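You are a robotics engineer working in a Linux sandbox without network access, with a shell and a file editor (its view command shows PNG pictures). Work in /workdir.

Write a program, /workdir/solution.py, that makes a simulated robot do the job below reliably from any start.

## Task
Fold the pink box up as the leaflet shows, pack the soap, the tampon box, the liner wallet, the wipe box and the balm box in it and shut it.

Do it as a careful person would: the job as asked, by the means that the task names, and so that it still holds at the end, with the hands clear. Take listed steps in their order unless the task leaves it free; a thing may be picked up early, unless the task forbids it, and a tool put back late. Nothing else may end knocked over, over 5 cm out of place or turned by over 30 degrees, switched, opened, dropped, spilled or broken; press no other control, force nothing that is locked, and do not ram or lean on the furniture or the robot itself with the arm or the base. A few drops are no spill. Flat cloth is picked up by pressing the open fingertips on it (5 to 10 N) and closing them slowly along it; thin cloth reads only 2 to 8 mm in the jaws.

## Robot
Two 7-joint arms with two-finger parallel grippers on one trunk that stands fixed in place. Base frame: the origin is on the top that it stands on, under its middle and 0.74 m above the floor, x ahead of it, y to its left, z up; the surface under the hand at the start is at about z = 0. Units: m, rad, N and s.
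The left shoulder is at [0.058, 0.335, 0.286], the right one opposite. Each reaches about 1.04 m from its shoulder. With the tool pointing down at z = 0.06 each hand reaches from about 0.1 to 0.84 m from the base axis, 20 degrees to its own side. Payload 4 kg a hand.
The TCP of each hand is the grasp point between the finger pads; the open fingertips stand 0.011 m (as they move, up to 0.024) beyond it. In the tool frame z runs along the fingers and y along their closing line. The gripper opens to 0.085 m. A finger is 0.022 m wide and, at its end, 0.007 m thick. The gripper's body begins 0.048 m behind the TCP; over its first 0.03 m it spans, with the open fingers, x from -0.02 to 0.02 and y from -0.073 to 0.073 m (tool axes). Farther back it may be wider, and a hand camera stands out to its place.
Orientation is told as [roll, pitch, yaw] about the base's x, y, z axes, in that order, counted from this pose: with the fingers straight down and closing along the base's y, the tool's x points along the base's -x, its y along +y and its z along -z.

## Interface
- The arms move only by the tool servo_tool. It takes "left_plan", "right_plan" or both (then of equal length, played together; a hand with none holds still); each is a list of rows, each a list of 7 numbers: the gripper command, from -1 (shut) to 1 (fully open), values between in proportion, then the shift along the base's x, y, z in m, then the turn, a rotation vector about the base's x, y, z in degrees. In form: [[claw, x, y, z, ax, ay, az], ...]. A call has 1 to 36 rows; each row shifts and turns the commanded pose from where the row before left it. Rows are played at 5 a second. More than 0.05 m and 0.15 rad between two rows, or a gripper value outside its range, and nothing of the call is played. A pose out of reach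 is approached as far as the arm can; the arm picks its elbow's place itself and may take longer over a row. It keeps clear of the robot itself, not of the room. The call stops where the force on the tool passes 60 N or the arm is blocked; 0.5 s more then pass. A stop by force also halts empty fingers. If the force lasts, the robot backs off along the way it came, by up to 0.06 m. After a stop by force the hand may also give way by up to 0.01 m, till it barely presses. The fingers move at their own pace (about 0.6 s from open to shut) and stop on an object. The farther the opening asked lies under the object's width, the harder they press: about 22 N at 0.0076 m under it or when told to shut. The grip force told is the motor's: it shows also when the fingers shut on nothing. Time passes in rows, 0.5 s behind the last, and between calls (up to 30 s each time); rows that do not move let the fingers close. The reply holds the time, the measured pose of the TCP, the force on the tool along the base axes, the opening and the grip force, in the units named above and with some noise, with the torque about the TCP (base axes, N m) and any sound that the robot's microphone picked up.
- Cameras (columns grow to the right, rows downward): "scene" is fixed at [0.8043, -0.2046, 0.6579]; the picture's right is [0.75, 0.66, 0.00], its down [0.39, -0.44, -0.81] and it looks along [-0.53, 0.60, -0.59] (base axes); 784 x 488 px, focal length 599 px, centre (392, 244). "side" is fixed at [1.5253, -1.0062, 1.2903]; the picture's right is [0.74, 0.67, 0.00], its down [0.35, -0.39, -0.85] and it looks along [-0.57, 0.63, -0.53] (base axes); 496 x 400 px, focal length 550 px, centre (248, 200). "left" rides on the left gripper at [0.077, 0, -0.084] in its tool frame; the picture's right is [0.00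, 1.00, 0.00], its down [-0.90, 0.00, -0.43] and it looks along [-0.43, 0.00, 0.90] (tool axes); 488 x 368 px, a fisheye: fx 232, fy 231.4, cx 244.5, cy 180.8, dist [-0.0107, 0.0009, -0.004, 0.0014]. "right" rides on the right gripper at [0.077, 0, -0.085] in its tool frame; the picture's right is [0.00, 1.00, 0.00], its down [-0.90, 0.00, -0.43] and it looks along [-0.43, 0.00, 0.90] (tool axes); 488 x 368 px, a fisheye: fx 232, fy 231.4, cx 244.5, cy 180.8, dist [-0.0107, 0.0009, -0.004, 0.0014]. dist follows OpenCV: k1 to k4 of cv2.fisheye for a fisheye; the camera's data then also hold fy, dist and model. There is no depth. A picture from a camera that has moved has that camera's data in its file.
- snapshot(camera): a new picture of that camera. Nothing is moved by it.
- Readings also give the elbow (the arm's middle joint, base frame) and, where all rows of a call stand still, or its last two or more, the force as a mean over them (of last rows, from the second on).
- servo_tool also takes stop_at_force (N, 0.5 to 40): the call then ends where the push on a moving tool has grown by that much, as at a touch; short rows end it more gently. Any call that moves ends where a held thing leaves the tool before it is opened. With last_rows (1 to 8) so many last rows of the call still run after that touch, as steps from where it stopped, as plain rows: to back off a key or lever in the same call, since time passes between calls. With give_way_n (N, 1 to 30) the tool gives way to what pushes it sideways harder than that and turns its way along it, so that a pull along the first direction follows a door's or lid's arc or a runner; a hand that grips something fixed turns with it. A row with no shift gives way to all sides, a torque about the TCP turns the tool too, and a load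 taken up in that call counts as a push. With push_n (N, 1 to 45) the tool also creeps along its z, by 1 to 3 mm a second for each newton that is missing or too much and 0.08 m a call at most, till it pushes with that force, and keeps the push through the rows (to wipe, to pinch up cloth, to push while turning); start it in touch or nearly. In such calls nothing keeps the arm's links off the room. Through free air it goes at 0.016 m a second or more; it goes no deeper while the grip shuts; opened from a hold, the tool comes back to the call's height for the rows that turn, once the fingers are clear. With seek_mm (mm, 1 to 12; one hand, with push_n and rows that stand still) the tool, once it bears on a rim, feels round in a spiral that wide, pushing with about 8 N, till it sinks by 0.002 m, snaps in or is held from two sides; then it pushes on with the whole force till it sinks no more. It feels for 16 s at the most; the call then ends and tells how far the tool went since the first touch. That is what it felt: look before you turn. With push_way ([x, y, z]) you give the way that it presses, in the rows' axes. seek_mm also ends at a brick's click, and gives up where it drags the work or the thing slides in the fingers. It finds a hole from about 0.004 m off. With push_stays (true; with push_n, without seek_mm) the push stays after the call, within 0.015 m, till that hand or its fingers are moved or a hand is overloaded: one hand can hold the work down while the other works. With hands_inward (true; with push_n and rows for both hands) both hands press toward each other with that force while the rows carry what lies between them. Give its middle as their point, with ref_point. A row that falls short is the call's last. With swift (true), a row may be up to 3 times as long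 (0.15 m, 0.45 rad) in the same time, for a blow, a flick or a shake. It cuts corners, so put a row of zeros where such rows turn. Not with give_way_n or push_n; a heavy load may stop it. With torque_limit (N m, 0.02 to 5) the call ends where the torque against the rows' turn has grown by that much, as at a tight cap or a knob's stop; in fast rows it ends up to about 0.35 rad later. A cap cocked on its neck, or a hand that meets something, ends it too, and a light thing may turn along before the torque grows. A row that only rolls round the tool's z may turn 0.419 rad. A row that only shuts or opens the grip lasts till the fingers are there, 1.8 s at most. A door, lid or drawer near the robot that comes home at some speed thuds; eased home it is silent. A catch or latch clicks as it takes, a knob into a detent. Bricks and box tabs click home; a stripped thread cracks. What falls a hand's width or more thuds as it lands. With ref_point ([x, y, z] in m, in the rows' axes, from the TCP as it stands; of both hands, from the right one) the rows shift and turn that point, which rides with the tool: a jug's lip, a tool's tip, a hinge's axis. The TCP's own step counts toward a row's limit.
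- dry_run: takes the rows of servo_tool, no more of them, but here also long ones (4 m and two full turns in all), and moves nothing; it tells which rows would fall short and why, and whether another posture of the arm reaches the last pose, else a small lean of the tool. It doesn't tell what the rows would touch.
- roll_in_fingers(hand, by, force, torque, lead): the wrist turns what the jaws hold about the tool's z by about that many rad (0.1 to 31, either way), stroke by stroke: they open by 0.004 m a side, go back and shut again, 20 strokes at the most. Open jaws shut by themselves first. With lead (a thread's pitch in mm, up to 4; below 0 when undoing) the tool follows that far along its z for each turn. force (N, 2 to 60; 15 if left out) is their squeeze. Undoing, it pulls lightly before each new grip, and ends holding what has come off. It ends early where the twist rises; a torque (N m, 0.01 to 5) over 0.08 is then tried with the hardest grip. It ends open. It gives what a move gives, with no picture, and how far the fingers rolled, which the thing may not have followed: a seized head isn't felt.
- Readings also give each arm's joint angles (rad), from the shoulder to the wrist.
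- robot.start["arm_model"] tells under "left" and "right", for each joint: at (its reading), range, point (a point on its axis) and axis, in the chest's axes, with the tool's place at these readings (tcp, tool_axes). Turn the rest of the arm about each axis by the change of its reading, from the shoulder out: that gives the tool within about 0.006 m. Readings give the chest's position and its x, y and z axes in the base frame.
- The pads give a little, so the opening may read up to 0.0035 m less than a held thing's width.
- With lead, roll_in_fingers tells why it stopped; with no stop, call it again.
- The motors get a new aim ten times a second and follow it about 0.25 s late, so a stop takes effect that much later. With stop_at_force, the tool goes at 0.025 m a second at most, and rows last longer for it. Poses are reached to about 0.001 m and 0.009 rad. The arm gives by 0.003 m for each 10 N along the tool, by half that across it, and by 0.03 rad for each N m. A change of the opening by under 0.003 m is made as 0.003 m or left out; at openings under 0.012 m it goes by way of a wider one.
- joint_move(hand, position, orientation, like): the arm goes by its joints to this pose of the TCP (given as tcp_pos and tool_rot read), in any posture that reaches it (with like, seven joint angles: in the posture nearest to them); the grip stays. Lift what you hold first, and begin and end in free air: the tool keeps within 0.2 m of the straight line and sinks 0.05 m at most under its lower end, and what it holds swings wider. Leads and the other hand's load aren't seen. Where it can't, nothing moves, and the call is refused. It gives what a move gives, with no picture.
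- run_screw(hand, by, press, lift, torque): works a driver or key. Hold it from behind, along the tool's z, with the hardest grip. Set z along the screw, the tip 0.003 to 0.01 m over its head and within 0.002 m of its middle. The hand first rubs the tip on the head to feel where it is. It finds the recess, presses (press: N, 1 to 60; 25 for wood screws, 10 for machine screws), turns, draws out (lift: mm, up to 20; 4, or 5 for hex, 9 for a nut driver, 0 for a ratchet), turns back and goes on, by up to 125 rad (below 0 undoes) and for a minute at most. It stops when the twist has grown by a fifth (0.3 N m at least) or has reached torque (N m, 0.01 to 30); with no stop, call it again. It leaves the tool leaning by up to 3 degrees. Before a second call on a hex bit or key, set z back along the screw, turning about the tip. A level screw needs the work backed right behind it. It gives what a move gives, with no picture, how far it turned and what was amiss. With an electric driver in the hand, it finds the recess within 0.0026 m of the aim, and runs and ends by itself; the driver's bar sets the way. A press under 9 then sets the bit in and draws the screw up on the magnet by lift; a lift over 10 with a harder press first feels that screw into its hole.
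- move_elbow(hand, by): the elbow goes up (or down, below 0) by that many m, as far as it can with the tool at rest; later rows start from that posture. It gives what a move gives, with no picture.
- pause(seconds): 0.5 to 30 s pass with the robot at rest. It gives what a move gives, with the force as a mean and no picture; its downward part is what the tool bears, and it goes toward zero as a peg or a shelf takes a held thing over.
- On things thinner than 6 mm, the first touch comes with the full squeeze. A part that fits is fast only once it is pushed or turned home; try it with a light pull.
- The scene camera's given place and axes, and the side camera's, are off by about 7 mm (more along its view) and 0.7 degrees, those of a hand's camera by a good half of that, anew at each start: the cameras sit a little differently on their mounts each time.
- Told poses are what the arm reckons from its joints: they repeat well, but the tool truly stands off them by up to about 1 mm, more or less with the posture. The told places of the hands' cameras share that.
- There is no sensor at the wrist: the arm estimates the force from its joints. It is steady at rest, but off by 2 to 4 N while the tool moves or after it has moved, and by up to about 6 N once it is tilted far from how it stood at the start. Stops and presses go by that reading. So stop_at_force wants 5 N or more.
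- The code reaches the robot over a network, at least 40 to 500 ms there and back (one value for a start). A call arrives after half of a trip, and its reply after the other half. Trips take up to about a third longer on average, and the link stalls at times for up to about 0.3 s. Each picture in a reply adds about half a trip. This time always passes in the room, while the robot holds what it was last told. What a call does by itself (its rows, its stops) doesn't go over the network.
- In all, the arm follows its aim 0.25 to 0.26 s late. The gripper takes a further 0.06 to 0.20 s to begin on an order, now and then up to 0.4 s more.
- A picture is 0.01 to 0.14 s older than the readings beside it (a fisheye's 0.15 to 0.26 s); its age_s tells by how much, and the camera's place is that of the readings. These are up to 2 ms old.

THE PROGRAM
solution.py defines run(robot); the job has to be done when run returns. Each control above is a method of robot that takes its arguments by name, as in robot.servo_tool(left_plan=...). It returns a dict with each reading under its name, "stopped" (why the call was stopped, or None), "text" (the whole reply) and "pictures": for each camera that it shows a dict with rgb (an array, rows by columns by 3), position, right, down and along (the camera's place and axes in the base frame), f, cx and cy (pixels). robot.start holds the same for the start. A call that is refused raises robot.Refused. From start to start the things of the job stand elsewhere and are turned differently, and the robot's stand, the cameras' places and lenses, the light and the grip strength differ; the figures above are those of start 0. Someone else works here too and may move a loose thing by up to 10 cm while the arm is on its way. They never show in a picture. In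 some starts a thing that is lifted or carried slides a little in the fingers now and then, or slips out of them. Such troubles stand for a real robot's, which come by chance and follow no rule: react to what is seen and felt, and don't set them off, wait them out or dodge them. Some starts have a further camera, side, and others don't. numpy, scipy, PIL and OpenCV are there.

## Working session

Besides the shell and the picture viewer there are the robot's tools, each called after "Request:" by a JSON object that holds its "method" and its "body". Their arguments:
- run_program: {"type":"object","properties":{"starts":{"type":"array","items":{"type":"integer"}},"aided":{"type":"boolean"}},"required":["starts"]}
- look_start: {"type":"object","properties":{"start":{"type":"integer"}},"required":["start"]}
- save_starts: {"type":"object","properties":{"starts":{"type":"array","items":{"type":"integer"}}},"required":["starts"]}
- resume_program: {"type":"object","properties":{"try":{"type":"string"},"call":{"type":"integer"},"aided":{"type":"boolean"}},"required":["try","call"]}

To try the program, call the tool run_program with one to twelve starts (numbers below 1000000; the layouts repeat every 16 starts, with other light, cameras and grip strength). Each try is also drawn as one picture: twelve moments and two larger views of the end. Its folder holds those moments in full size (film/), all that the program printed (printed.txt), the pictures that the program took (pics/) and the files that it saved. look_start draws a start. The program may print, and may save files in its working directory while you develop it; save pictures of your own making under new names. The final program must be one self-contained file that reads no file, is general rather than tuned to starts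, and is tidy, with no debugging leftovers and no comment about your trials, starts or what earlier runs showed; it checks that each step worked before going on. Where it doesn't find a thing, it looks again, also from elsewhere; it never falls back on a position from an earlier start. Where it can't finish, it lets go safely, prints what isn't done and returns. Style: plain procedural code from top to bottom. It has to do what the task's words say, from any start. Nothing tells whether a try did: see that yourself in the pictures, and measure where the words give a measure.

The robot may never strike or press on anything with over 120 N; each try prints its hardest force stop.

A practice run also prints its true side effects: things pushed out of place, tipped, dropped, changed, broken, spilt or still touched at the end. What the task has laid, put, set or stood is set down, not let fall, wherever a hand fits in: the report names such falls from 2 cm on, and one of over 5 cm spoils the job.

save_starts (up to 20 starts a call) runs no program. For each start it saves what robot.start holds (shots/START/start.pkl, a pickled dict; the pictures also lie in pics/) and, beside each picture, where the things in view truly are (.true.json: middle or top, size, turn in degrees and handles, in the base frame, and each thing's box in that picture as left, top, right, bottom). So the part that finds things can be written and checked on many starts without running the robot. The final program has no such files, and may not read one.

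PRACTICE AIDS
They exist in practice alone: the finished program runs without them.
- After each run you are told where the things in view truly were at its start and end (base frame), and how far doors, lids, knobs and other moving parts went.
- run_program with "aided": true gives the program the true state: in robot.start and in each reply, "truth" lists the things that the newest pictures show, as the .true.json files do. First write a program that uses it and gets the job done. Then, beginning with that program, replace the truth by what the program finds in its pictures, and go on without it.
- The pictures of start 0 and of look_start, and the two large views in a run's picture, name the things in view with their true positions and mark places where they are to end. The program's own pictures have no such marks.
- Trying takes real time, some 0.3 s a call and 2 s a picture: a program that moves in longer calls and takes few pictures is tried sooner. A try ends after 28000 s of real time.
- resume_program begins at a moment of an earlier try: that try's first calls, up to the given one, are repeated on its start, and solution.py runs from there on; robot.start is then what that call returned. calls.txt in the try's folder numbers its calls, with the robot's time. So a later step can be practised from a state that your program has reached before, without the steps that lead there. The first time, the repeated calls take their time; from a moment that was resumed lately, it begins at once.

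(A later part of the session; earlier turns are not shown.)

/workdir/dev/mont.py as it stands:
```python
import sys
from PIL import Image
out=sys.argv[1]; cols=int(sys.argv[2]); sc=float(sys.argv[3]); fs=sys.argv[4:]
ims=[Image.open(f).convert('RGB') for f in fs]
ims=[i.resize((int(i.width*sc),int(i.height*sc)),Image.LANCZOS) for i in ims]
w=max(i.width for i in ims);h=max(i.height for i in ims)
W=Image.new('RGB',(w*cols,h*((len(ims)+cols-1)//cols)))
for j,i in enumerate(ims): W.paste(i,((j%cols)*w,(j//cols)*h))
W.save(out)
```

Request:
{"method": "run_program", "body": {"starts": [14], "aided": true}}

```text
start 14: the program ran to its end; ended at 77 s after 30 calls; force stops 0; side effects: none; picture: runs/003_start14/film.png
truly, at the start (base frame, m): pink box middle [0.294, 0.231, 0.002], turned -88.0 degrees; soap middle [0.322, 0.003, 0.011], turned 6.0 degrees; pink box inside top [0.296, 0.231, 0.003], turned -88.0 degrees; tampon box middle [0.239, -0.088, 0.013], turned 135.0 degrees; liner wallet middle [0.399, -0.097, 0.009], turned -55.0 degrees; wipe box middle [0.218, 0.465, 0.01], turned -112.0 degrees; balm box middle [0.38, 0.6, 0.011], turned 104.0 degrees; pink box right back ear middle [0.395, 0.1, 0.002], turned to 0.0 degrees (shut 90.0, open 0.0); pink box right side middle [0.299, 0.097, 0.002], turned to 0.0 degrees (shut 90.0, open 0.0); pink box right lid wing middle [0.489, 0.113, 0.002], turned to 0.0 degrees (shut 90.0, open 0.0); pink box left lid wing middle [0.481, 0.361, 0.002], turned to 0.0 degrees (shut 90.0, open 0.0); pink box left back ear middle [0.386, 0.368, 0.002], turned to 0.0 degrees (shut 90.0, open 0.0); pink box right front ear middle [0.2, 0.093, 0.002], turned to -0.0 degrees (shut 90.0,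 open 0.0); pink box back wall middle [0.391, 0.234, 0.002], turned to -0.0 degrees (shut 90.0, open 0.0); pink box lid middle [0.482, 0.237, 0.002], turned to -0.0 degrees (shut 90.0, open 0.0); pink box left side middle [0.29, 0.365, 0.002], turned to 0.0 degrees (shut 90.0, open 0.0)
truly, at the end (base frame, m): pink box middle [0.328, 0.179, 0.002], turned -133.0 degrees; soap middle [0.303, -0.04, 0.011], turned -25.0 degrees; pink box inside top [0.33, 0.178, 0.003], turned -133.0 degrees; tampon box middle [0.239, -0.088, 0.013], turned 135.0 degrees; liner wallet middle [0.388, -0.109, 0.009], turned -38.0 degrees; wipe box middle [0.218, 0.465, 0.01], turned -112.0 degrees; balm box middle [0.38, 0.6, 0.011], turned 104.0 degrees; pink box left side middle [0.421, 0.277, 0.002], turned to 0.2 degrees (shut 90.0, open 0.0); pink box left front ear middle [0.348, 0.345, 0.002], turned to 0.5 degrees (shut 90.0, open 0.0); pink box left back ear middle [0.49, 0.21, 0.002], turned to 0.1 degrees (shut 90.0, open 0.0); pink box front wall middle [0.258, 0.246, 0.002], turned to 0.2 degrees (shut 90.0, open 0.0); pink box wall top middle [0.239, 0.264, 0.002], turned to -0.0 degrees (shut 90.0, open 0.0); pink box inner wall middle [0.221, 0.281, 0.002], turned to -0.0 degrees (shut 90.0, open 0.0); pink box back wall middle [0.399, 0.113, 0.002], turned to -0.1 degrees (shut 90.0, open 0.0); pink box left lid wing middle [0.552, 0.138, 0.001], turned to -1.1 degrees (shut 90.0, open 0.0); pink box lid middle [0.465, 0.05, 0.002], turned to -0.3 degrees (shut 90.0, open 0.0)
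truly, parts that move: pink box right back ear turns from 90 (shut) to 0 (open) degrees: 0 at the start, 0 to 0.1 on the way, 0.1 at the end; pink box right side turns from 90 (shut) to 0 (open) degrees: 0 at the start, 0 to 0 on the way, 0 at the end; pink box right lid wing turns from 90 (shut) to 0 (open) degrees: 0 at the start, 0 to 0.2 on the way, 0.2 at the end; pink box left lid wing turns from 90 (shut) to 0 (open) degrees: 0 at the start, -1.1 to 0 on the way, -1.1 at the end; pink box left back ear turns from 90 (shut) to 0 (open) degrees: 0 at the start, 0 to 0.1 on the way, 0.1 at the end; pink box right front ear turns from 90 (shut) to 0 (open) degrees: -0 at the start, -0 to -0 on the way, -0 at the end; pink box back wall turns from 90 (shut) to 0 (open) degrees: -0 at the start, -0.1 to -0 on the way, -0.1 at the end; pink box lid turns from 90 (shut) to 0 (open) degrees: -0 at the start, -0.3 to -0 on the way, -0.3 at the end
] 35.8
left None [0.5733, 0.3102, 0.0601] [-0.002, 0.445, 0.002] [-0.271, 1.22, -0.846, 0.969, 0.649, 1.653, 2.724] 38.6
left None [0.4, 0.3003, 0.1994] [-0.002, 0.003, -1.574] [0.927, 0.319, 1.07, 2.021, -0.332, 0.99, -1.26] 51.6
refused [0.4       0.2289452 0.2166044] [3.14159265 1.12629113 1.57079633] it found no way there; nothing moved
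time_s: 54.3
left_tcp_pos: [0.4001, 0.3003, 0.1994]
left_tool_rot: [-0.002, 0.003, -1.574]
left_ft_force: [-0.6, -1.8, 0.3]
left_mean force: [-0.67, -1.81, 0.12]
left_moment: [0.11, -0.29, -0.08]
left_grip_width: 0.0423
left_grip_force: 0.1
left_joint angles: [0.927, 0.319, 1.07, 2.021, -0.332, 0.99, -1.26]
left_elbow: [0.1489, 0.2251, 0.6842]
right_tcp_pos: [0.3501, -0.2503, 0.3003]
right_tool_rot: [-0.002, 0.0, 0.002]
right_ft_force: [-0.5, 0.0, 0.5]
right_mean force: [-0.42, -0.1, 0.49]
right_moment: [0.13, -0.09, -0.04]
right_grip_width: 0.0851
right_grip_force: 0.1
right_joint angles: [2.145, -0.611, 1.229, 1.906, 0.574, 1.484, 2.101]
right_elbow: [0.197, -0.523, 0.6341]
left joints allow a turn about the tool's z of: [4.712, -2.793]
chest position: [-0.0002, 0.0, 0.2858]
chest axes: [[1.0, 0.0, 0.0], [0.0, 1.0, 0.0], [0.0, 0.0, 1.0]] []
time_s: 56.7
left_tcp_pos: [0.4001, 0.3003, 0.1993]
left_tool_rot: [-0.002, 0.003, -1.574]
left_ft_force: [-0.5, -2.0, 0.2]
left_mean force: [-0.65, -1.86, 0.21]
left_moment: [0.13, -0.29, -0.08]
left_grip_width: 0.0
left_grip_force: 19.0
left_joint angles: [0.927, 0.319, 1.07, 2.021, -0.332, 0.99, -1.26]
left_elbow: [0.1503, 0.2249, 0.6841]
right_tcp_pos: [0.3501, -0.2503, 0.3003]
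right_tool_rot: [-0.002, 0.0, 0.002]
right_ft_force: [-0.5, -0.1, 0.5]
right_mean force: [-0.41, -0.08, 0.49]
right_moment: [0.13, -0.08, -0.03]
right_grip_width: 0.0851
right_grip_force: 0.0
right_joint angles: [2.145, -0.611, 1.229, 1.906, 0.574, 1.484, 2.101]
right_elbow: [0.197, -0.523, 0.6341]
left joints allow a turn about the tool's z of: [4.712, -2.793]
chest position: [-0.0002, 0.0, 0.2858]
chest axes: [[1.0, 0.0, 0.0], [0.0, 1.0, 0.0], [0.0, 0.0, 1.0]] []
left None [0.3996, 0.2998, 0.1994] [0.0, 0.002, -0.002] [1.119, 0.564, 1.513, 2.026, -0.62, 1.161, -2.48] 61.9
refused [0.4       0.1089452 0.3166044] [3.14159265 1.12629113 1.57079633] it found no way there; nothing moved
left None [0.4, 0.2995, 0.2002] [-0.002, 0.0, -1.57] [0.496, 0.222, 0.494, 2.009, -0.129, 0.942, -1.506] 67.1
left None [0.3994, 0.3004, 0.2003] [0.004, -0.002, 1.573] [-0.721, 0.401, -1.061, 1.97, 0.414, 1.011, 1.033] 76.0
```

View /workdir/runs/003_start14/film.png

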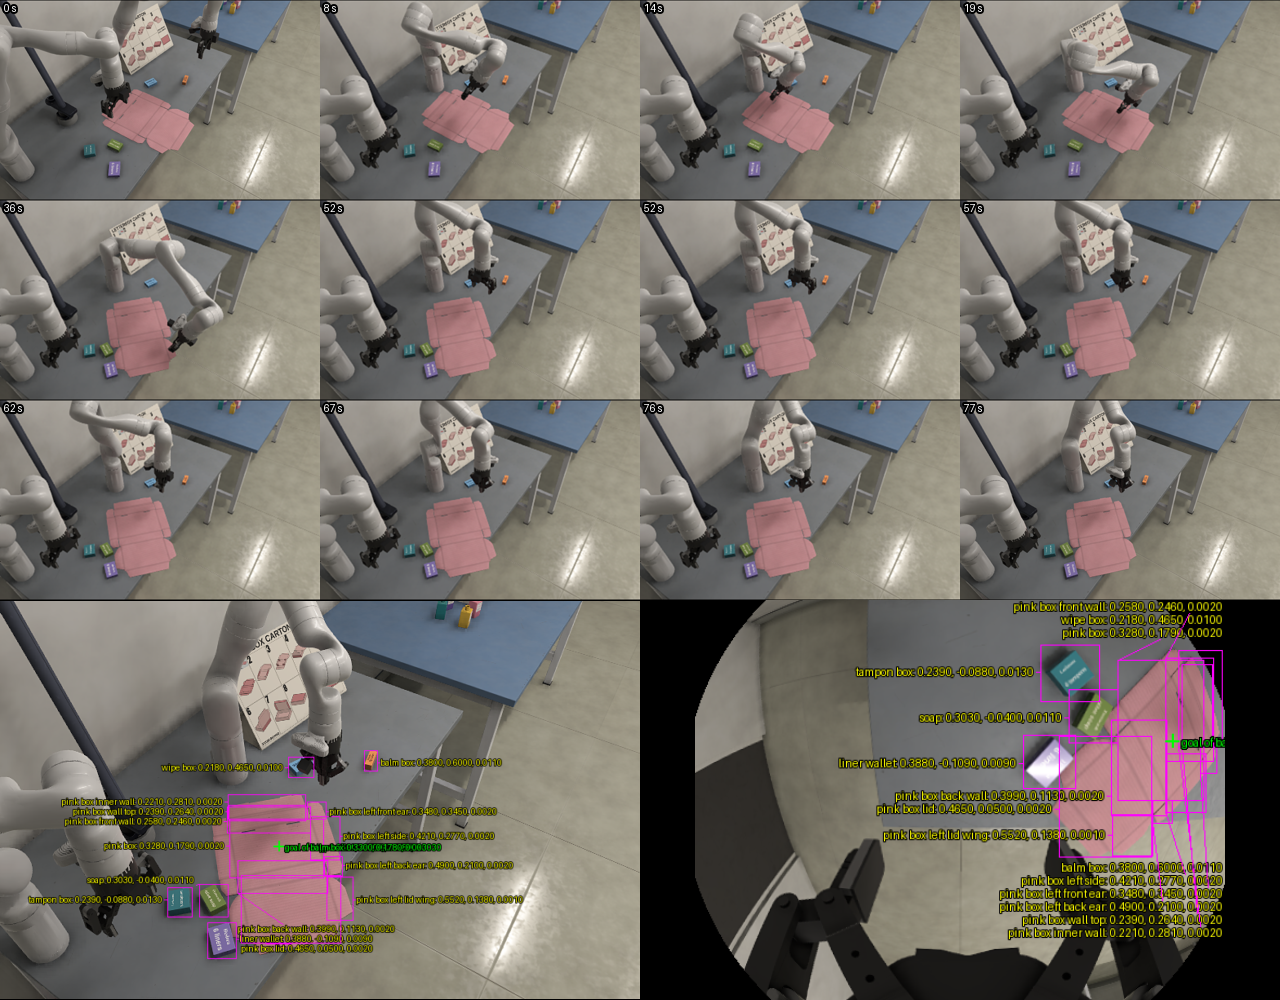

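```bash
cd /workdir; head -12 runs/003_start14/printed.txt; ls runs/003_start14/ runs/003_start14/pics | tr '\n' ' '; python3 -c "
from PIL import Image; import glob
print([Image.open(f).size for f in sorted(glob.glob('runs/003_start14/film/*'))])"; python3 dev/mont.py /tmp/a.png 4 0.8 runs/003_start14/pics/*left.png
```

```text
right None [0.35, -0.2503, 0.3] [-0.002, 0.002, 0.002] [2.147, -0.611, 1.23, 1.906, 0.574, 1.485, 2.101] 4.3
left None [0.3728, 0.2299, 0.2208] [0.002, 0.445, 0.005] [0.916, 0.682, 1.159, 1.677, -0.494, 1.646, -2.772] 7.9
left None [0.2326, 0.1504, 0.0602] [-0.002, 0.443, -0.002] [1.204, 0.819, 0.998, 2.187, -0.836, 1.168, -2.74] 10.8
left None [0.2332, 0.3099, 0.0611] [0.002, 0.442, 0.002] [0.784, 0.784, 1.045, 2.34, -0.674, 0.976, -2.321] 13.6
left None [0.403, 0.1502, 0.0609] [0.004, 0.445, 0.005] [0.953, 1.066, 1.089, 1.648, -0.857, 1.52, -2.749] 16.9
left None [0.4038, 0.3104, 0.0609] [-0.004, 0.44, 0.003] [0.674, 1.035, 1.112, 1.773, -0.744, 1.391, -2.414] 19.5
left None [0.5734, 0.15, 0.0606] [0.0, 0.447, 0.004] [0.131, 1.176, -0.417, 0.822, 0.22, 1.611, 2.716] 35.8
left None [0.5733, 0.3102, 0.0601] [-0.002, 0.445, 0.002] [-0.271, 1.22, -0.846, 0.969, 0.649, 1.653, 2.724] 38.6
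left None [0.4, 0.3003, 0.1994] [-0.002, 0.003, -1.574] [0.927, 0.319, 1.07, 2.021, -0.332, 0.99, -1.26] 51.6
refused [0.4       0.2289452 0.2166044] [3.14159265 1.12629113 1.57079633] it found no way there; nothing moved
time_s: 54.3
left_tcp_pos: [0.4001, 0.3003, 0.1994]
runs/003_start14/: T.json calls.txt film film.png pics printed.txt solution.py  runs/003_start14/pics: 000_left.json 000_left.png 000_right.json 000_right.png 000_scene.json 000_scene.png 000_side.json 000_side.png 004_left.json 004_left.png 006_left.json 006_left.png 009_left.json 009_left.png 011_left.json 011_left.png 014_left.json 014_left.png 017_left.json 017_left.png 019_left.json 019_left.png 023_right.json 023_right.png 025_right.json 025_right.png 028_right.json 028_right.png 031_right.json 031_right.png 033_right.json 033_right.png 036_right.json 036_right.png 039_right.json 039_right.png [(640, 400), (640, 400), (640, 400), (640, 400), (640, 400), (640, 400), (640, 400), (640, 400), (640, 400), (640, 400), (640, 400), (640, 400)]
```

View /tmp/a.png

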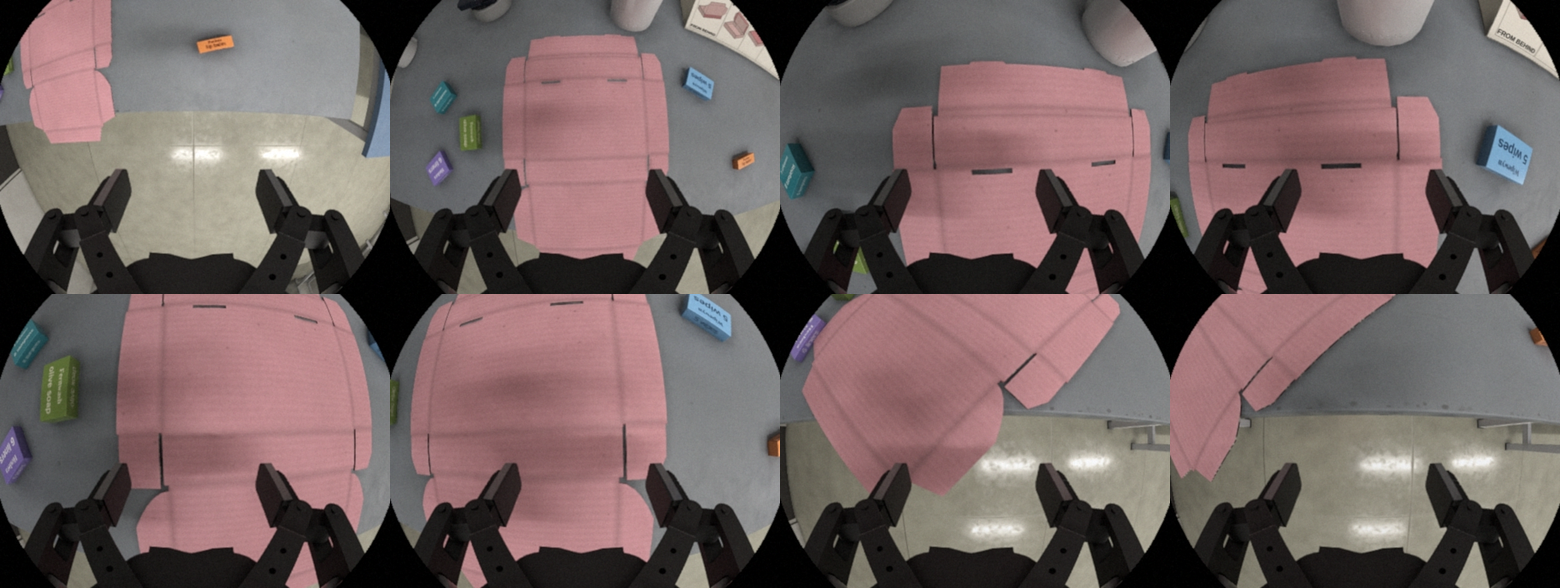

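```bash
cd /workdir; cat > dev/cam.py <<'EOF'
import numpy as np, json, cv2
def load(png):
    c=json.load(open(png[:-4]+'.json'))
    for k in ('position','right','down','along'): c[k]=np.array(c[k])
    c['rgb']=cv2.imread(png)[:,:,::-1].copy()
    return c
def project(c,P):
    d=np.asarray(P,float)-c['position']
    x,y,z=d@c['right'],d@c['down'],d@c['along']
    if c.get('model')=='fisheye':
        r=np.hypot(x,y)+1e-12; t=np.arctan2(r,z); k=c['dist']
        td=t*(1+k[0]*t**2+k[1]*t**4+k[2]*t**6+k[3]*t**8)
        return np.stack([c['cx']+c['f']*td*x/r,c['cy']+c['fy']*td*y/r],-1)
    return np.stack([c['cx']+c['f']*x/z,c['cy']+c['f']*y/z],-1)
def rect(c,o,ex,ey,xr,yr,res):
    xs=np.arange(xr[0],xr[1],res);ys=np.arange(yr[0],yr[1],res)
    X,Y=np.meshgrid(xs,ys)
    P=np.asarray(o)+X[...,None]*np.asarray(ex)+Y[...,None]*np.asarray(ey)
    uv=project(c,P).astype(np.float32)
    return cv2.remap(c['rgb'],uv[...,0],uv[...,1],cv2.INTER_CUBIC)
def grid(im,xr,yr,res,step=0.01,lab=2):
    im=im.copy(); ov=im.copy()
    for k in range(int(np.ceil(xr[0]/step)),int(xr[1]/step)+1):
        u=int(round((k*step-xr[0])/res)); cv2.line(ov,(u,0),(u,im.shape[0]),(0,255,255) if k%5==0 else (0,0,255),1)
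        if k%lab==0: cv2.putText(im,str(int(round(k*step*1000))),(u-10,10),0,0.35,(255,255,0),1); cv2.putText(ov,str(int(round(k*step*1000))),(u-10,10),0,0.35,(255,255,0),1)
    for k in range(int(np.ceil(yr[0]/step)),int(yr[1]/step)+1):
        v=int(round((k*step-yr[0])/res)); cv2.line(ov,(0,v),(im.shape[1],v),(0,255,255) if k%5==0 else (0,0,255),1)
        if k%lab==0: cv2.putText(im,str(int(round(k*step*1000))),(0,v),0,0.35,(255,255,0),1); cv2.putText(ov,str(int(round(k*step*1000))),(0,v),0,0.35,(255,255,0),1)
    return cv2.addWeighted(im,0.8,ov,0.2,0)
def save(f,im): cv2.imwrite(f,im[:,:,::-1] if im.ndim==3 else im)
EOF
cat > /tmp/g.py <<'EOF'
import sys; sys.path.insert(0,'/workdir/dev')
from cam import *
import glob
# average geometry over all starts
acc={}
sets=[]
for s in range(16):
    T={}
    for f in glob.glob(f'/workdir/shots/{s}/pics/*.true.json'):
        for t in json.load(open(f))['things']: T[t['name']]=t
    sets.append(T)
for T in sets:
    b=T['pink box']; c=np.array(b['centre'][:2])
    yaw=np.radians(b['yaw'])
    # refine yaw by symmetric parts
    ex=np.array([np.cos(yaw),np.sin(yaw)]); ey=np.array([-ex[1],ex[0]])
    num=den=0
    for n in ['front wall','wall top','inner wall','back wall','lid']:
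        t=T.get('pink box '+n)
        if t:
            for k in ('centre','pivot'):
                d=np.array(t[k][:2])-c; num+=-(d@ex)*(d@ey); den+=(d@ey)**2
    for n in ['left side','right side']:
        t=T.get('pink box '+n)
        if t:
            for k in ('centre','pivot'):
                d=np.array(t[k][:2])-c; num+=(d@ex)*(d@ey); den+=(d@ex)**2
    yaw+=num/den
    ex=np.array([np.cos(yaw),np.sin(yaw)]); ey=np.array([-ex[1],ex[0]])
    for n,t in T.items():
        if 'pivot' in t:
            f=lambda p:[(np.array(p[:2])-c)@ex,(np.array(p[:2])-c)@ey]
            acc.setdefault(n,[]).append(f(t['pivot'])+f(t['centre'])+(f(t['handles'][0]) if 'handles' in t else []))
for n,v in sorted(acc.items()): print(n,len(v),np.round(np.mean(v,0)*1000,1))
yaw=np.radians(-88.2); ex=np.array([np.cos(yaw),np.sin(yaw),0]); ey=np.array([-ex[1],ex[0],0]); o=[0.294,0.231,0.003]
R='/workdir/runs/003_start14/pics/'
a=grid(rect(load(R+'006_left.png'),o,ex,ey,(0,0.18),(-0.19,-0.03),0.00025),(0,0.18),(-0.19,-0.03),0.00025)
b=grid(rect(load(R+'011_left.png'),o,ex,ey,(0,0.18),(0.03,0.19),0.00025),(0,0.18),(0.03,0.19),0.00025)
yaw=np.radians(-133.3); ex=np.array([np.cos(yaw),np.sin(yaw),0]); ey=np.array([-ex[1],ex[0],0]); o=[0.328,0.179,0.003]
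c=grid(rect(load(R+'017_left.png'),o,-ex,ey,(0,0.18),(0.06,0.22),0.00025),(0,0.18),(0.06,0.22),0.00025)
d=grid(rect(load(R+'017_left.png'),o,-ex,ey,(0,0.18),(0.16,0.32),0.00025),(0,0.18),(0.16,0.32),0.00025)
save('/tmp/a.png',np.vstack([np.hstack([a[:640],b[:640]]),np.hstack([c[:640],d[:640]])]))
EOF
python3 /tmp/g.py; python3 -c "
import json
for n,t in json.load(open('/workdir/runs/003_start14/T.json')).items():
    if 'lid' in n or n=='pink box': print(t)"
```

```text
pink box back wall 5 [ 0.1 74.   0.2 97. ]
pink box front wall 15 [ -0.  -74.1   0.  -96.9]
pink box inner wall 15 [-1.000e-01 -1.260e+02  1.000e-01 -1.482e+02  0.000e+00 -1.624e+02]
pink box left back ear 15 [-134.8   70.6 -133.9   96.  -124.9  115.2]
pink box left front ear 15 [-134.9  -70.8 -134.   -99.5 -124.8 -121.8]
pink box left lid wing 8 [-107.1  188.3 -124.1  190.8 -136.1  201.2]
pink box left side 16 [-111.5   -0.  -134.2   -0. ]
pink box lid 1 [-2.000e-01  1.191e+02  1.000e-01  1.881e+02]
pink box right back ear 8 [134.7  70.9 133.8  96.1 129.5 115.2]
pink box right front ear 14 [ 134.8  -70.8  134.2  -99.1  129.8 -121.6]
pink box right lid wing 1 [107.1 188.7 124.2 191.1 136.6 201.7]
pink box right side 14 [ 1.114e+02 -0.000e+00  1.341e+02 -1.000e-01]
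pink box wall top 15 [   0.  -119.     0.  -122.8]
{'name': 'pink box', 'centre': [0.328, 0.179, 0.002], 'size': [0.223, 0.148, 0.003], 'yaw': -133.0, 'tilt': 0, 'foot_top_z': [0.0, 0.003]}
{'name': 'pink box lid', 'centre': [0.465, 0.05, 0.002], 'moves': 'turns', 'axis': [-0.69, -0.73, 0.0], 'pivot': [0.415, 0.097, 0.002], 'now': -0.3, 'shut_open': [90.0, 0.0]}
{'name': 'pink box right lid wing', 'centre': [0.382, -0.042, 0.002], 'handles': [[0.381, -0.058, 0.002]], 'moves': 'turns', 'axis': [-0.73, 0.69, 0.0], 'pivot': [0.392, -0.028, 0.002], 'now': 0.2, 'shut_open': [90.0, 0.0]}
{'name': 'pink box left lid wing', 'centre': [0.552, 0.138, 0.001], 'handles': [[0.568, 0.14, 0.001]], 'moves': 'turns', 'axis': [0.73, -0.69, 0.0], 'pivot': [0.539, 0.127, 0.002], 'now': -1.1, 'shut_open': [90.0, 0.0]}
{'name': 'pink box lid flap', 'centre': [0.528, -0.01, 0.002], 'handles': [[0.536, -0.017, 0.002]], 'moves': 'turns', 'axis': [-0.69, -0.73, 0.0], 'pivot': [0.515, 0.003, 0.002], 'now': 0.2, 'shut_open': [90.0, 0.0]}
```

View /tmp/a.png

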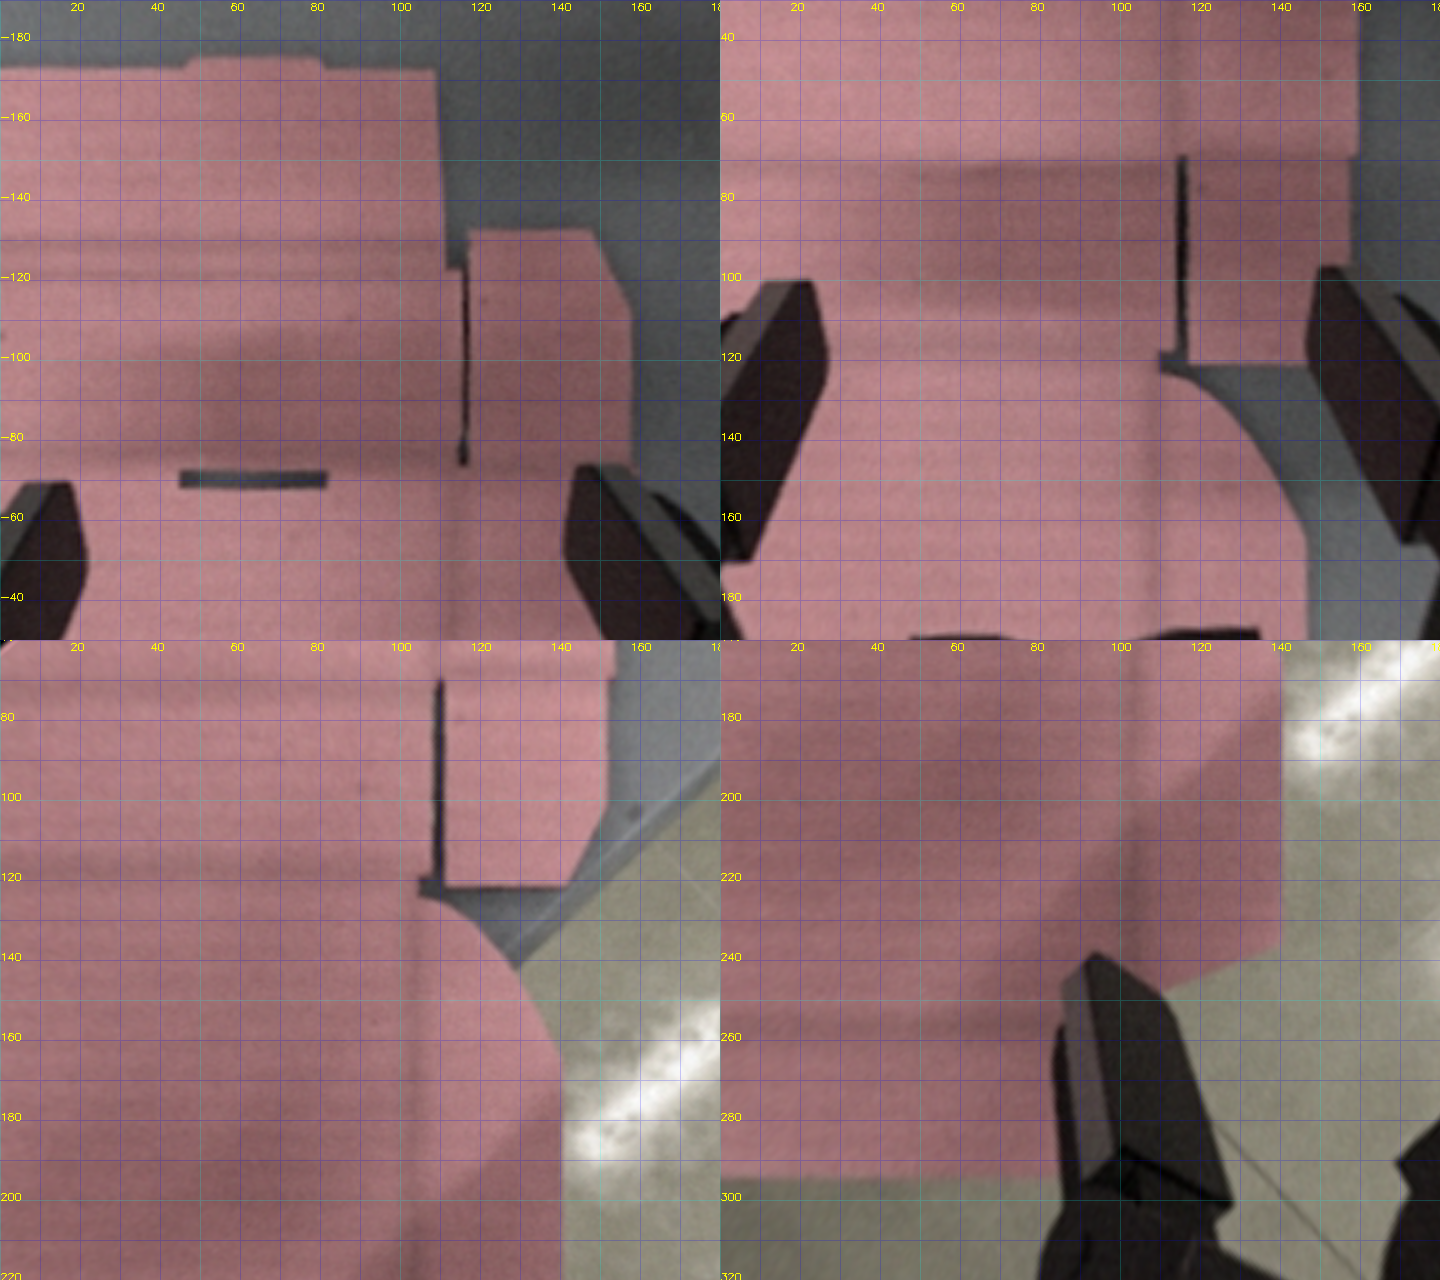

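```bash
cd /workdir
cat > dev/lib.py <<'EOF'
import numpy as np, json, cv2
from scipy.spatial.transform import Rotation as Rot
R0=np.diag([-1.,1,-1])
HANDS=('left','right')
S={'cmd':{},'T':{}}
def rz(a): return Rot.from_euler('z',a,degrees=True).as_matrix()
def ry(a): return Rot.from_euler('y',a,degrees=True).as_matrix()
def rx(a): return Rot.from_euler('x',a,degrees=True).as_matrix()
def sind(a): return np.sin(np.radians(a))
def cosd(a): return np.cos(np.radians(a))
def tipz(w):
    return np.sqrt(57.5**2-(w/2-5.6)**2)-33.1
def meas(h):
    r=S['r']; return np.array(r[h+'_tcp_pos'])*1000, Rot.from_euler('xyz',r[h+'_tool_rot']).as_matrix()@R0
def take(r):
    if 'left_tcp_pos' in r: S['r']=r
    S['seen']=[]
    for t in r.get('truth') or []: S['T'][t['name']]=t; S['seen'].append(t['name'])
    for l in r['text'].split('\n'):
        if 'sound' in l or 'heard' in l: print('  !!',l)
    if r.get('stopped'): print('  STOPPED',r['stopped'])
    S['n']=S.get('n',-1)+1
    return r
def sync(h,w=None):
    p,R=meas(h); S['cmd'][h]=(p,R,S['cmd'][h][2] if w is None else w)
def init(robot):
    S['robot']=robot; take(robot.start)
    if 'r' not in S: take(robot.pause(seconds=0.5))
    for h in HANDS: sync(h,min(85,S['r'][h+'_grip_width']*1000))
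def setbox(c=None,yaw=None):
    if c is None:
        b=S['T']['pink box']; c=np.array(b['centre'])*1000; yaw=b['yaw']
        ex=np.array([cosd(yaw),sind(yaw)]); ey=np.array([-ex[1],ex[0]]); num=0; den=1e4
        for n in S['seen']:
            t=S['T'][n]
            for k in ('centre','pivot'):
                if n[9:] in ['front wall','wall top','inner wall','back wall','lid','lid flap']:
                    d=np.array(t[k][:2])*1000-c[:2]; num+=-(d@ex)*(d@ey); den+=(d@ey)**2
                if n[9:] in ['left side','right side']:
                    d=np.array(t[k][:2])*1000-c[:2]; num+=(d@ex)*(d@ey); den+=(d@ex)**2
        yaw+=np.degrees(num/den)
    S['o']=np.array([c[0],c[1],0.]); S['B']=rz(yaw)
def ori(cam,tx=0,ty=0):
    """box-frame tool axes: camera side toward heading cam; wrist leaned toward +X by tx, toward +Y by ty"""
    v=np.radians([-ty,tx,0.])
    return Rot.from_rotvec(v).as_matrix()@rz(cam+180)@R0
def P(p,R,w=0,off=(0,0,0)):
    """pose putting the point off (tool axes, from the middle of the fingertips' ends) at p (box frame)"""
    tcp=np.array(p,float)-R@(np.array(off,float)+[0,0,tipz(w)])
    return (S['o']+S['B']@tcp,S['B']@R,w)
def W(p,R,w=0): return (np.array(p,float),R,w)
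def sh(h,d,w=None):
    p,R,w0=S['cmd'][h]; return (p+S['B']@np.array(d,float),R,w0 if w is None else w)
def go(left=None,right=None,v=200,rot=40,**kw):
    paths={h:(p if isinstance(p,list) else [p]) for h,p in (('left',left),('right',right)) if p is not None}
    n=max(len(p) for p in paths.values())
    seq={h:[S['cmd'][h]] for h in paths}
    for i in range(n):
        k=1; seg={}
        for h,p in paths.items():
            a=seq[h][-1]; b=p[min(i,len(p)-1)]
            rv=Rot.from_matrix(b[1]@a[1].T).as_rotvec(); seg[h]=(a,b,rv)
            k=max(k,np.linalg.norm(b[0]-a[0])/(v/5),np.degrees(np.linalg.norm(rv))/(rot/5))
        k=int(np.ceil(k-1e-6))
        for h,(a,b,rv) in seg.items():
            for j in range(1,k+1):
                f=j/k; seq[h].append((a[0]+f*(b[0]-a[0]),Rot.from_rotvec(rv*f).as_matrix()@a[1],a[2]+f*(b[2]-a[2])))
    N=len(next(iter(seq.values())))
    for s in range(1,N,36):
        plans={}
        for h,q in seq.items():
            rows=[]
            for j in range(s,min(N,s+36)):
                a,b=q[j-1],q[j]
                if j==s and S.get('frommeas'): a=meas(h)
                rows.append([float(np.clip(b[2]/42.5-1,-1,1))]+((b[0]-a[0])/1000).tolist()+np.degrees(Rot.from_matrix(b[1]@a[1].T).as_rotvec()).tolist())
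            plans[h+'_plan']=rows; S['cmd'][h]=b
        r=take(S['robot'].servo_tool(**plans,**kw))
        if r['stopped']:
            for h in paths: sync(h)
            break
    return r
def snap(c='scene'): return take(S['robot'].snapshot(camera=c))['pictures'][c]
def wait(t): return take(S['robot'].pause(seconds=t))
AB={'left side':'LS','right side':'RS','left front ear':'LFE','right front ear':'RFE','left back ear':'LBE','right back ear':'RBE','front wall':'FW','wall top':'WT','inner wall':'IW','back wall':'BW','lid':'LID','left lid wing':'LW','right lid wing':'RW','lid flap':'FL'}
def rep(tag='',hs=HANDS):
    s=f"[{S['n']}|{S['r']['time_s']:.0f}s] {tag}"
    for h in hs:
        p,R=meas(h); w=S['r'][h+'_grip_width']*1000
        tip=S['B'].T@(p+R[:,2]*tipz(w)-S['o']); e=S['B'].T@(p-S['cmd'][h][0]); f=S['B'].T@np.array(S['r'][h+'_ft_force'])
        s+=' %s(%.0f %.0f %.1f)e(%.1f %.1f %.1f)f(%.0f %.0f %.0f)w%.0f'%(h[0].upper(),*tip,*e,*f,w)
    if 'pink box' in S['seen']:
        b=S['T']['pink box']; d=S['B'].T@(np.array(b['centre'])*1000-S['o'])
        s+=' box(%.0f %.0f %.0f y%.0f t%.0f)'%(*d,b['yaw'],b['tilt'])
    s+=' '+' '.join('%s=%.0f'%(a,S['T']['pink box '+n]['now']) for n,a in AB.items() if 'pink box '+n in S['seen'] and abs(S['T']['pink box '+n]['now'])>=0.8)
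    print(s)
EOF
cat > dev/mk.sh <<'EOF'
#!/bin/bash
cat /workdir/dev/lib.py "$@" > /workdir/solution.py
EOF
chmod +x dev/mk.sh
cat > dev/e1.py <<'EOF'
def run(robot):
    init(robot); setbox()
    RL=ori(90,15,0); RR=ori(0,-3,0)
    go(P((70,0,60),RL,0,(0,0,0)),P((-163,0,60),RR,40,(11,0,0))); rep('above')
    go(P((70,0,10),RL,0),P((-163,0,8),RR,40,(11,0,0)),v=100); rep('low')
    for z in (6,4,2,0):
        go(P((70,0,z),RL,0),P((-163,0,z-1),RR,40,(11,0,0)),v=20); rep('z%d'%z)
    go(None,P((-163,0,2),RR,40,(11,0,0)),v=20); rep()
    for x in (-158,-156,-155):
        go(None,P((x,0,2),RR,40,(11,0,0)),v=20); rep('x')
    for a in (5,10,20,30):
        go(None,P((-111.5-43.5*cosd(a),0,2+43.5*sind(a)),RR,40,(11,0,0)),v=20); rep('a%d'%a)
    snap(); rep('snap')
    for a,r in ((40,43),(50,42),(60,40)):
        go(None,P((-111.5-r*cosd(a),0,2+r*sind(a)),RR,40,(11,0,0)),v=20); rep('a%d'%a)
    snap(); rep('snap'); snap('right')
    go(None,sh('right',(-40,0,0)),v=50); rep('rel'); snap(); rep()
    wait(10); rep(); snap(); rep()
EOF
dev/mk.sh dev/e1.py
```

```text
(no output)
```

Request:
{"method": "run_program", "body": {"starts": [4], "aided": true}}

```text
start 4: the program ran to its end; ended at 30 s after 24 calls; force stops 0; side effects: care box is still touched; picture: runs/004_start4/film.png
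truly, at the start (base frame, m): pink box middle [0.314, 0.242, 0.002], turned 99.0 degrees; soap middle [0.338, -0.088, 0.011], turned 148.0 degrees; pink box inside top [0.312, 0.241, 0.003], turned 99.0 degrees; tampon box middle [0.165, -0.156, 0.013], turned 158.0 degrees; liner wallet middle [0.315, 0.014, 0.009], turned -71.0 degrees; wipe box middle [0.405, 0.599, 0.01], turned -3.0 degrees; balm box middle [0.336, 0.46, 0.011], turned 140.0 degrees; pink box left side middle [0.334, 0.109, 0.002], turned to 0.0 degrees (shut 90.0, open 0.0); pink box left front ear middle [0.432, 0.124, 0.002], turned to -0.0 degrees (shut 90.0, open 0.0); pink box right front ear middle [0.392, 0.389, 0.002], turned to -0.0 degrees (shut 90.0, open 0.0); pink box left back ear middle [0.239, 0.095, 0.002], turned to 0.0 degrees (shut 90.0, open 0.0); pink box right side middle [0.294, 0.374, 0.002], turned to 0.0 degrees (shut 90.0, open 0.0); pink box left lid wing middle [0.144, 0.091, 0.002], turned to 0.0 degrees (shut 90.0, open 0.0); pink box front wall middle [0.41, 0.256, 0.002], turned to -0.0 degrees (shut 90.0, open 0.0); pink box wall top middle [0.435, 0.26, 0.002], turned to -0.0 degrees (shut 90.0, open 0.0); pink box inner wall middle [0.46, 0.264, 0.002], turned to -0.0 degrees (shut 90.0, open 0.0)
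truly, at the end (base frame, m): pink box middle [0.314, 0.242, 0.002], turned 99.0 degrees; soap middle [0.338, -0.088, 0.011], turned 148.0 degrees; pink box inside top [0.312, 0.241, 0.003], turned 99.0 degrees; tampon box middle [0.165, -0.156, 0.013], turned 158.0 degrees; liner wallet middle [0.315, 0.014, 0.009], turned -71.0 degrees; wipe box middle [0.405, 0.599, 0.01], turned -3.0 degrees; balm box middle [0.336, 0.46, 0.011], turned 140.0 degrees; pink box right side middle [0.294, 0.374, 0.002], turned to 0.0 degrees (shut 90.0, open 0.0); pink box left side middle [0.334, 0.109, 0.002], turned to 1.0 degrees (shut 90.0, open 0.0); pink box right back ear middle [0.199, 0.36, 0.002], turned to 0.0 degrees (shut 90.0, open 0.0); pink box right front ear middle [0.392, 0.389, 0.002], turned to 0.0 degrees (shut 90.0, open 0.0); pink box left back ear middle [0.239, 0.095, 0.002], turned to 0.0 degrees (shut 90.0, open 0.0); pink box left front ear middle [0.432, 0.124, 0.002], turned to -0.0 degrees (shut 90.0, open 0.0); pink box front wall middle [0.41, 0.256, 0.002], turned to 0.0 degrees (shut 90.0, open 0.0); pink box back wall middle [0.218, 0.227, 0.002], turned to 0.0 degrees (shut 90.0, open 0.0); pink box wall top middle [0.435, 0.26, 0.002], turned to -0.0 degrees (shut 90.0, open 0.0)
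truly, parts that move: pink box left side turns from 90 (shut) to 0 (open) degrees: 0 at the start, 0 to 3 on the way, 1 at the end; pink box left front ear turns from 90 (shut) to 0 (open) degrees: -0 at the start, -0 to -0 on the way, -0 at the end; pink box right front ear turns from 90 (shut) to 0 (open) degrees: -0 at the start, -0 to -0 on the way, 0 at the end; pink box left back ear turns from 90 (shut) to 0 (open) degrees: 0 at the start, 0 to 0 on the way, 0 at the end; pink box right side turns from 90 (shut) to 0 (open) degrees: 0 at the start, 0 to 0 on the way, 0 at the end; pink box left lid wing turns from 90 (shut) to 0 (open) degrees: 0 at the start, 0 to 0 on the way, 0 at the end; pink box front wall turns from 90 (shut) to 0 (open) degrees: -0 at the start, -0 to -0 on the way, 0 at the end; pink box wall top turns from 90 (shut) to 0 (open) degrees: -0 at the start, -0 to -0 on the way, -0 at the end
 -0.5 -1.2)f(2 0 0)w0 R(-174 -0 7.5)e(-0.0 -0.2 0.0)f(-2 0 1)w40 box(0 0 2 y99 t0) 
[3|5s] z6 L(70 -0 5.5)e(0.2 -0.3 -0.5)f(1 1 -0)w0 R(-174 0 5.2)e(-0.3 0.2 0.7)f(0 0 0)w40 box(0 0 2 y99 t0) 
[4|6s] z4 L(70 -0 3.6)e(0.4 -0.2 -0.4)f(0 0 1)w0 R(-174 0 3.2)e(0.2 0.2 0.7)f(-2 1 1)w40 box(0 0 2 y99 t0) 
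[5|6s] z2 L(70 -0 3.1)e(0.3 -0.2 1.1)f(2 -0 5)w0 R(-174 0 0.9)e(0.1 0.2 0.4)f(-1 0 2)w40 box(0 0 2 y99 t0) 
[6|7s] z0 L(70 -0 2.9)e(0.4 -0.2 2.9)f(2 -0 11)w0 R(-174 -0 0.5)e(0.3 -0.3 2.0)f(-3 1 3)w40 box(0 0 2 y99 t0) 
[7|8s]  L(70 -0 2.9)e(0.4 -0.2 2.9)f(2 -0 11)w0 R(-174 -0 1.5)e(-0.3 -0.4 0.0)f(-2 1 0)w40 box(0 0 2 y99 t0) 
[8|9s] x L(70 -0 2.9)e(0.4 -0.2 2.9)f(2 -0 11)w0 R(-169 0 2.0)e(-0.3 0.3 0.5)f(-2 1 1)w40 box(0 0 2 y99 t0) 
[9|10s] x L(70 -0 2.9)e(0.4 -0.2 2.9)f(2 -0 11)w0 R(-167 -0 2.0)e(-0.5 -0.4 0.5)f(-2 -1 1)w40 box(0 0 2 y99 t0) 
[10|11s] x L(70 -0 2.9)e(0.4 -0.2 2.9)f(2 -1 11)w0 R(-167 -0 1.9)e(-1.3 -0.3 0.4)f(-3 -1 1)w40 box(0 0 2 y99 t0) 
[11|12s] a5 L(70 -0 2.9)e(0.4 -0.2 2.9)f(2 -0 11)w0 R(-167 1 4.5)e(-1.2 0.4 -0.8)f(-3 0 -0)w40 box(0 0 2 y99 t0) LS=3
[12|12s] a10 L(70 -0 2.9)e(0.4 -0.2 2.9)f(2 -1 11)w0 R(-165 0 9.6)e(0.7 0.1 0.6)f(-1 3 -1)w40 box(0 0 2 y99 t0) LS=1
[13|13s] a20 L(70 -0 2.9)e(0.4 -0.2 2.9)f(2 -0 11)w0 R(-163 0 16.9)e(0.5 0.3 0.6)f(-2 2 1)w40 box(0 0 2 y99 t0) LS=1
[14|14s] a30 L(70 -0 2.9)e(0.4 -0.2 2.9)f(2 -0 11)w0 R(-160 -1 24.2)e(0.6 -1.0 1.0)f(-2 1 1)w40 box(0 0 2 y99 t0) LS=1
[15|14s] snap L(70 -0 2.9)e(0.4 -0.2 2.9)f(2 -0 11)w0 R(-160 -1 24.2)e(0.6 -1.0 1.0)f(-2 1 1)w40 box(0 0 2 y99 t0) LS=1
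[16|15s] a40 L(70 -0 2.9)e(0.4 -0.2 2.9)f(2 -0 11)w0 R(-155 -0 30.2)e(0.7 -0.1 1.1)f(-1 2 0)w40 box(0 0 2 y99 t0) LS=1
[17|16s] a50 L(70 -0 2.9)e(0.4 -0.2 2.9)f(2 -0 11)w0 R(-150 -0 34.8)e(-0.1 -0.2 1.2)f(-2 1 2)w40 box(0 0 2 y99 t0) LS=1
[18|17s] a60 L(70 -0 2.9)e(0.4 -0.2 2.9)f(2 -1 11)w0 R(-142 -0 36.5)e(0.0 -0.2 0.4)f(-2 1 0)w40 box(0 0 2 y99 t0) LS=1
[19|17s] snap L(70 -0 2.9)e(0.4 -0.2 2.9)f(2 -1 11)w0 R(-142 -0 36.5)e(0.0 -0.2 0.4)f(-2 1 0)w40 box(0 0 2 y99 t0) LS=1
[21|19s] rel L(70 -0 2.9)e(0.4 -0.2 2.9)f(2 -0 11)w0 R(-182 0 36.8)e(0.3 0.1 0.7)f(-1 -1 1)w40 box(0 0 2 y99 t0) LS=1
[22|19s]  L(70 -0 2.9)e(0.4 -0.2 2.9)f(2 -0 11)w0 R(-182 0 36.8)e(0.3 0.1 0.7)f(-1 -1 1)w40 box(0 0 2 y99 t0) LS=1
[23|30s]  L(70 -0 2.9)e(0.4 -0.2 2.9)f(2 -0 11)w0 R(-182 0 36.7)e(0.3 -0.0 0.6)f(-1 -1 1)w40 box(0 0 2 y99 t0) LS=1
[24|30s]  L(70 -0 2.9)e(0.4 -0.2 2.9)f(2 -0 11)w0 R(-182 0 36.7)e(0.3 -0.0 0.6)f(-1 -1 1)w40 box(0 0 2 y99 t0) LS=1
```

```bash
cd /workdir; cat >> dev/lib.py <<'EOF'
import builtins
def print(*a):
    with open('log.txt','a') as f: builtins.print(*a,file=f)
EOF
cat > dev/lg.sh <<'EOF'
#!/bin/bash
# last n runs' logs
for d in $(ls -d /workdir/runs/*/ | sort -V | tail -${1:-1}); do echo "== $d"; cat $d/log.txt; done
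EOF
chmod +x dev/lg.sh
cat > dev/e1.py <<'EOF'
def run(robot):
    init(robot); setbox()
    RL=ori(90,15,0); RR=ori(0,-2,0); H=('right',)
    go(P((70,0,60),RL,0,(0,0,0)),P((-163,0,60),RR,40,(11,0,0)))
    go(P((70,0,10),RL,0),P((-163,0,8),RR,40,(11,0,0)),v=100)
    go(P((70,0,-3),RL,0),P((-163,0,0.5),RR,40,(11,0,0)),v=20); rep('z')
    for x in (-155,-153):
        go(None,P((x,0,1),RR,40,(11,0,0)),v=20); rep('x',H)
    for a in (5,10,20,30):
        go(None,P((-111.5-41.5*cosd(a),0,1+41.5*sind(a)),RR,40,(11,0,0)),v=20); rep('a%d'%a,H)
    go(None,sh('right',(-20,0,-5)),v=50); rep('rel',H); wait(10); rep('',())
    def face(a,r): return (-111.5-r*cosd(a)-1.5*sind(a),0,1.5+r*sind(a)-1.5*cosd(a))
    go(None,P((-165,0,1.5),RR,40,(11,0,0)),v=50)
    go(None,P(face(5,38),RR,40,(11,0,0)),v=20); rep('under',H)
    a0=5
    for A in (45,60,90,110,130,150,165):
        go(None,[P(face(a,35),RR,40,(11,0,0)) for a in np.linspace(a0,A,10)],v=40); rep('fold%d'%A,H)
        a0=max(5,A-70)
        go(None,[P(face(a,35),RR,40,(11,0,0)) for a in np.linspace(A,a0,5)],v=80); rep('rel',()); wait(10); rep('',())
EOF
dev/mk.sh dev/e1.py
```

```text
(no output)
```

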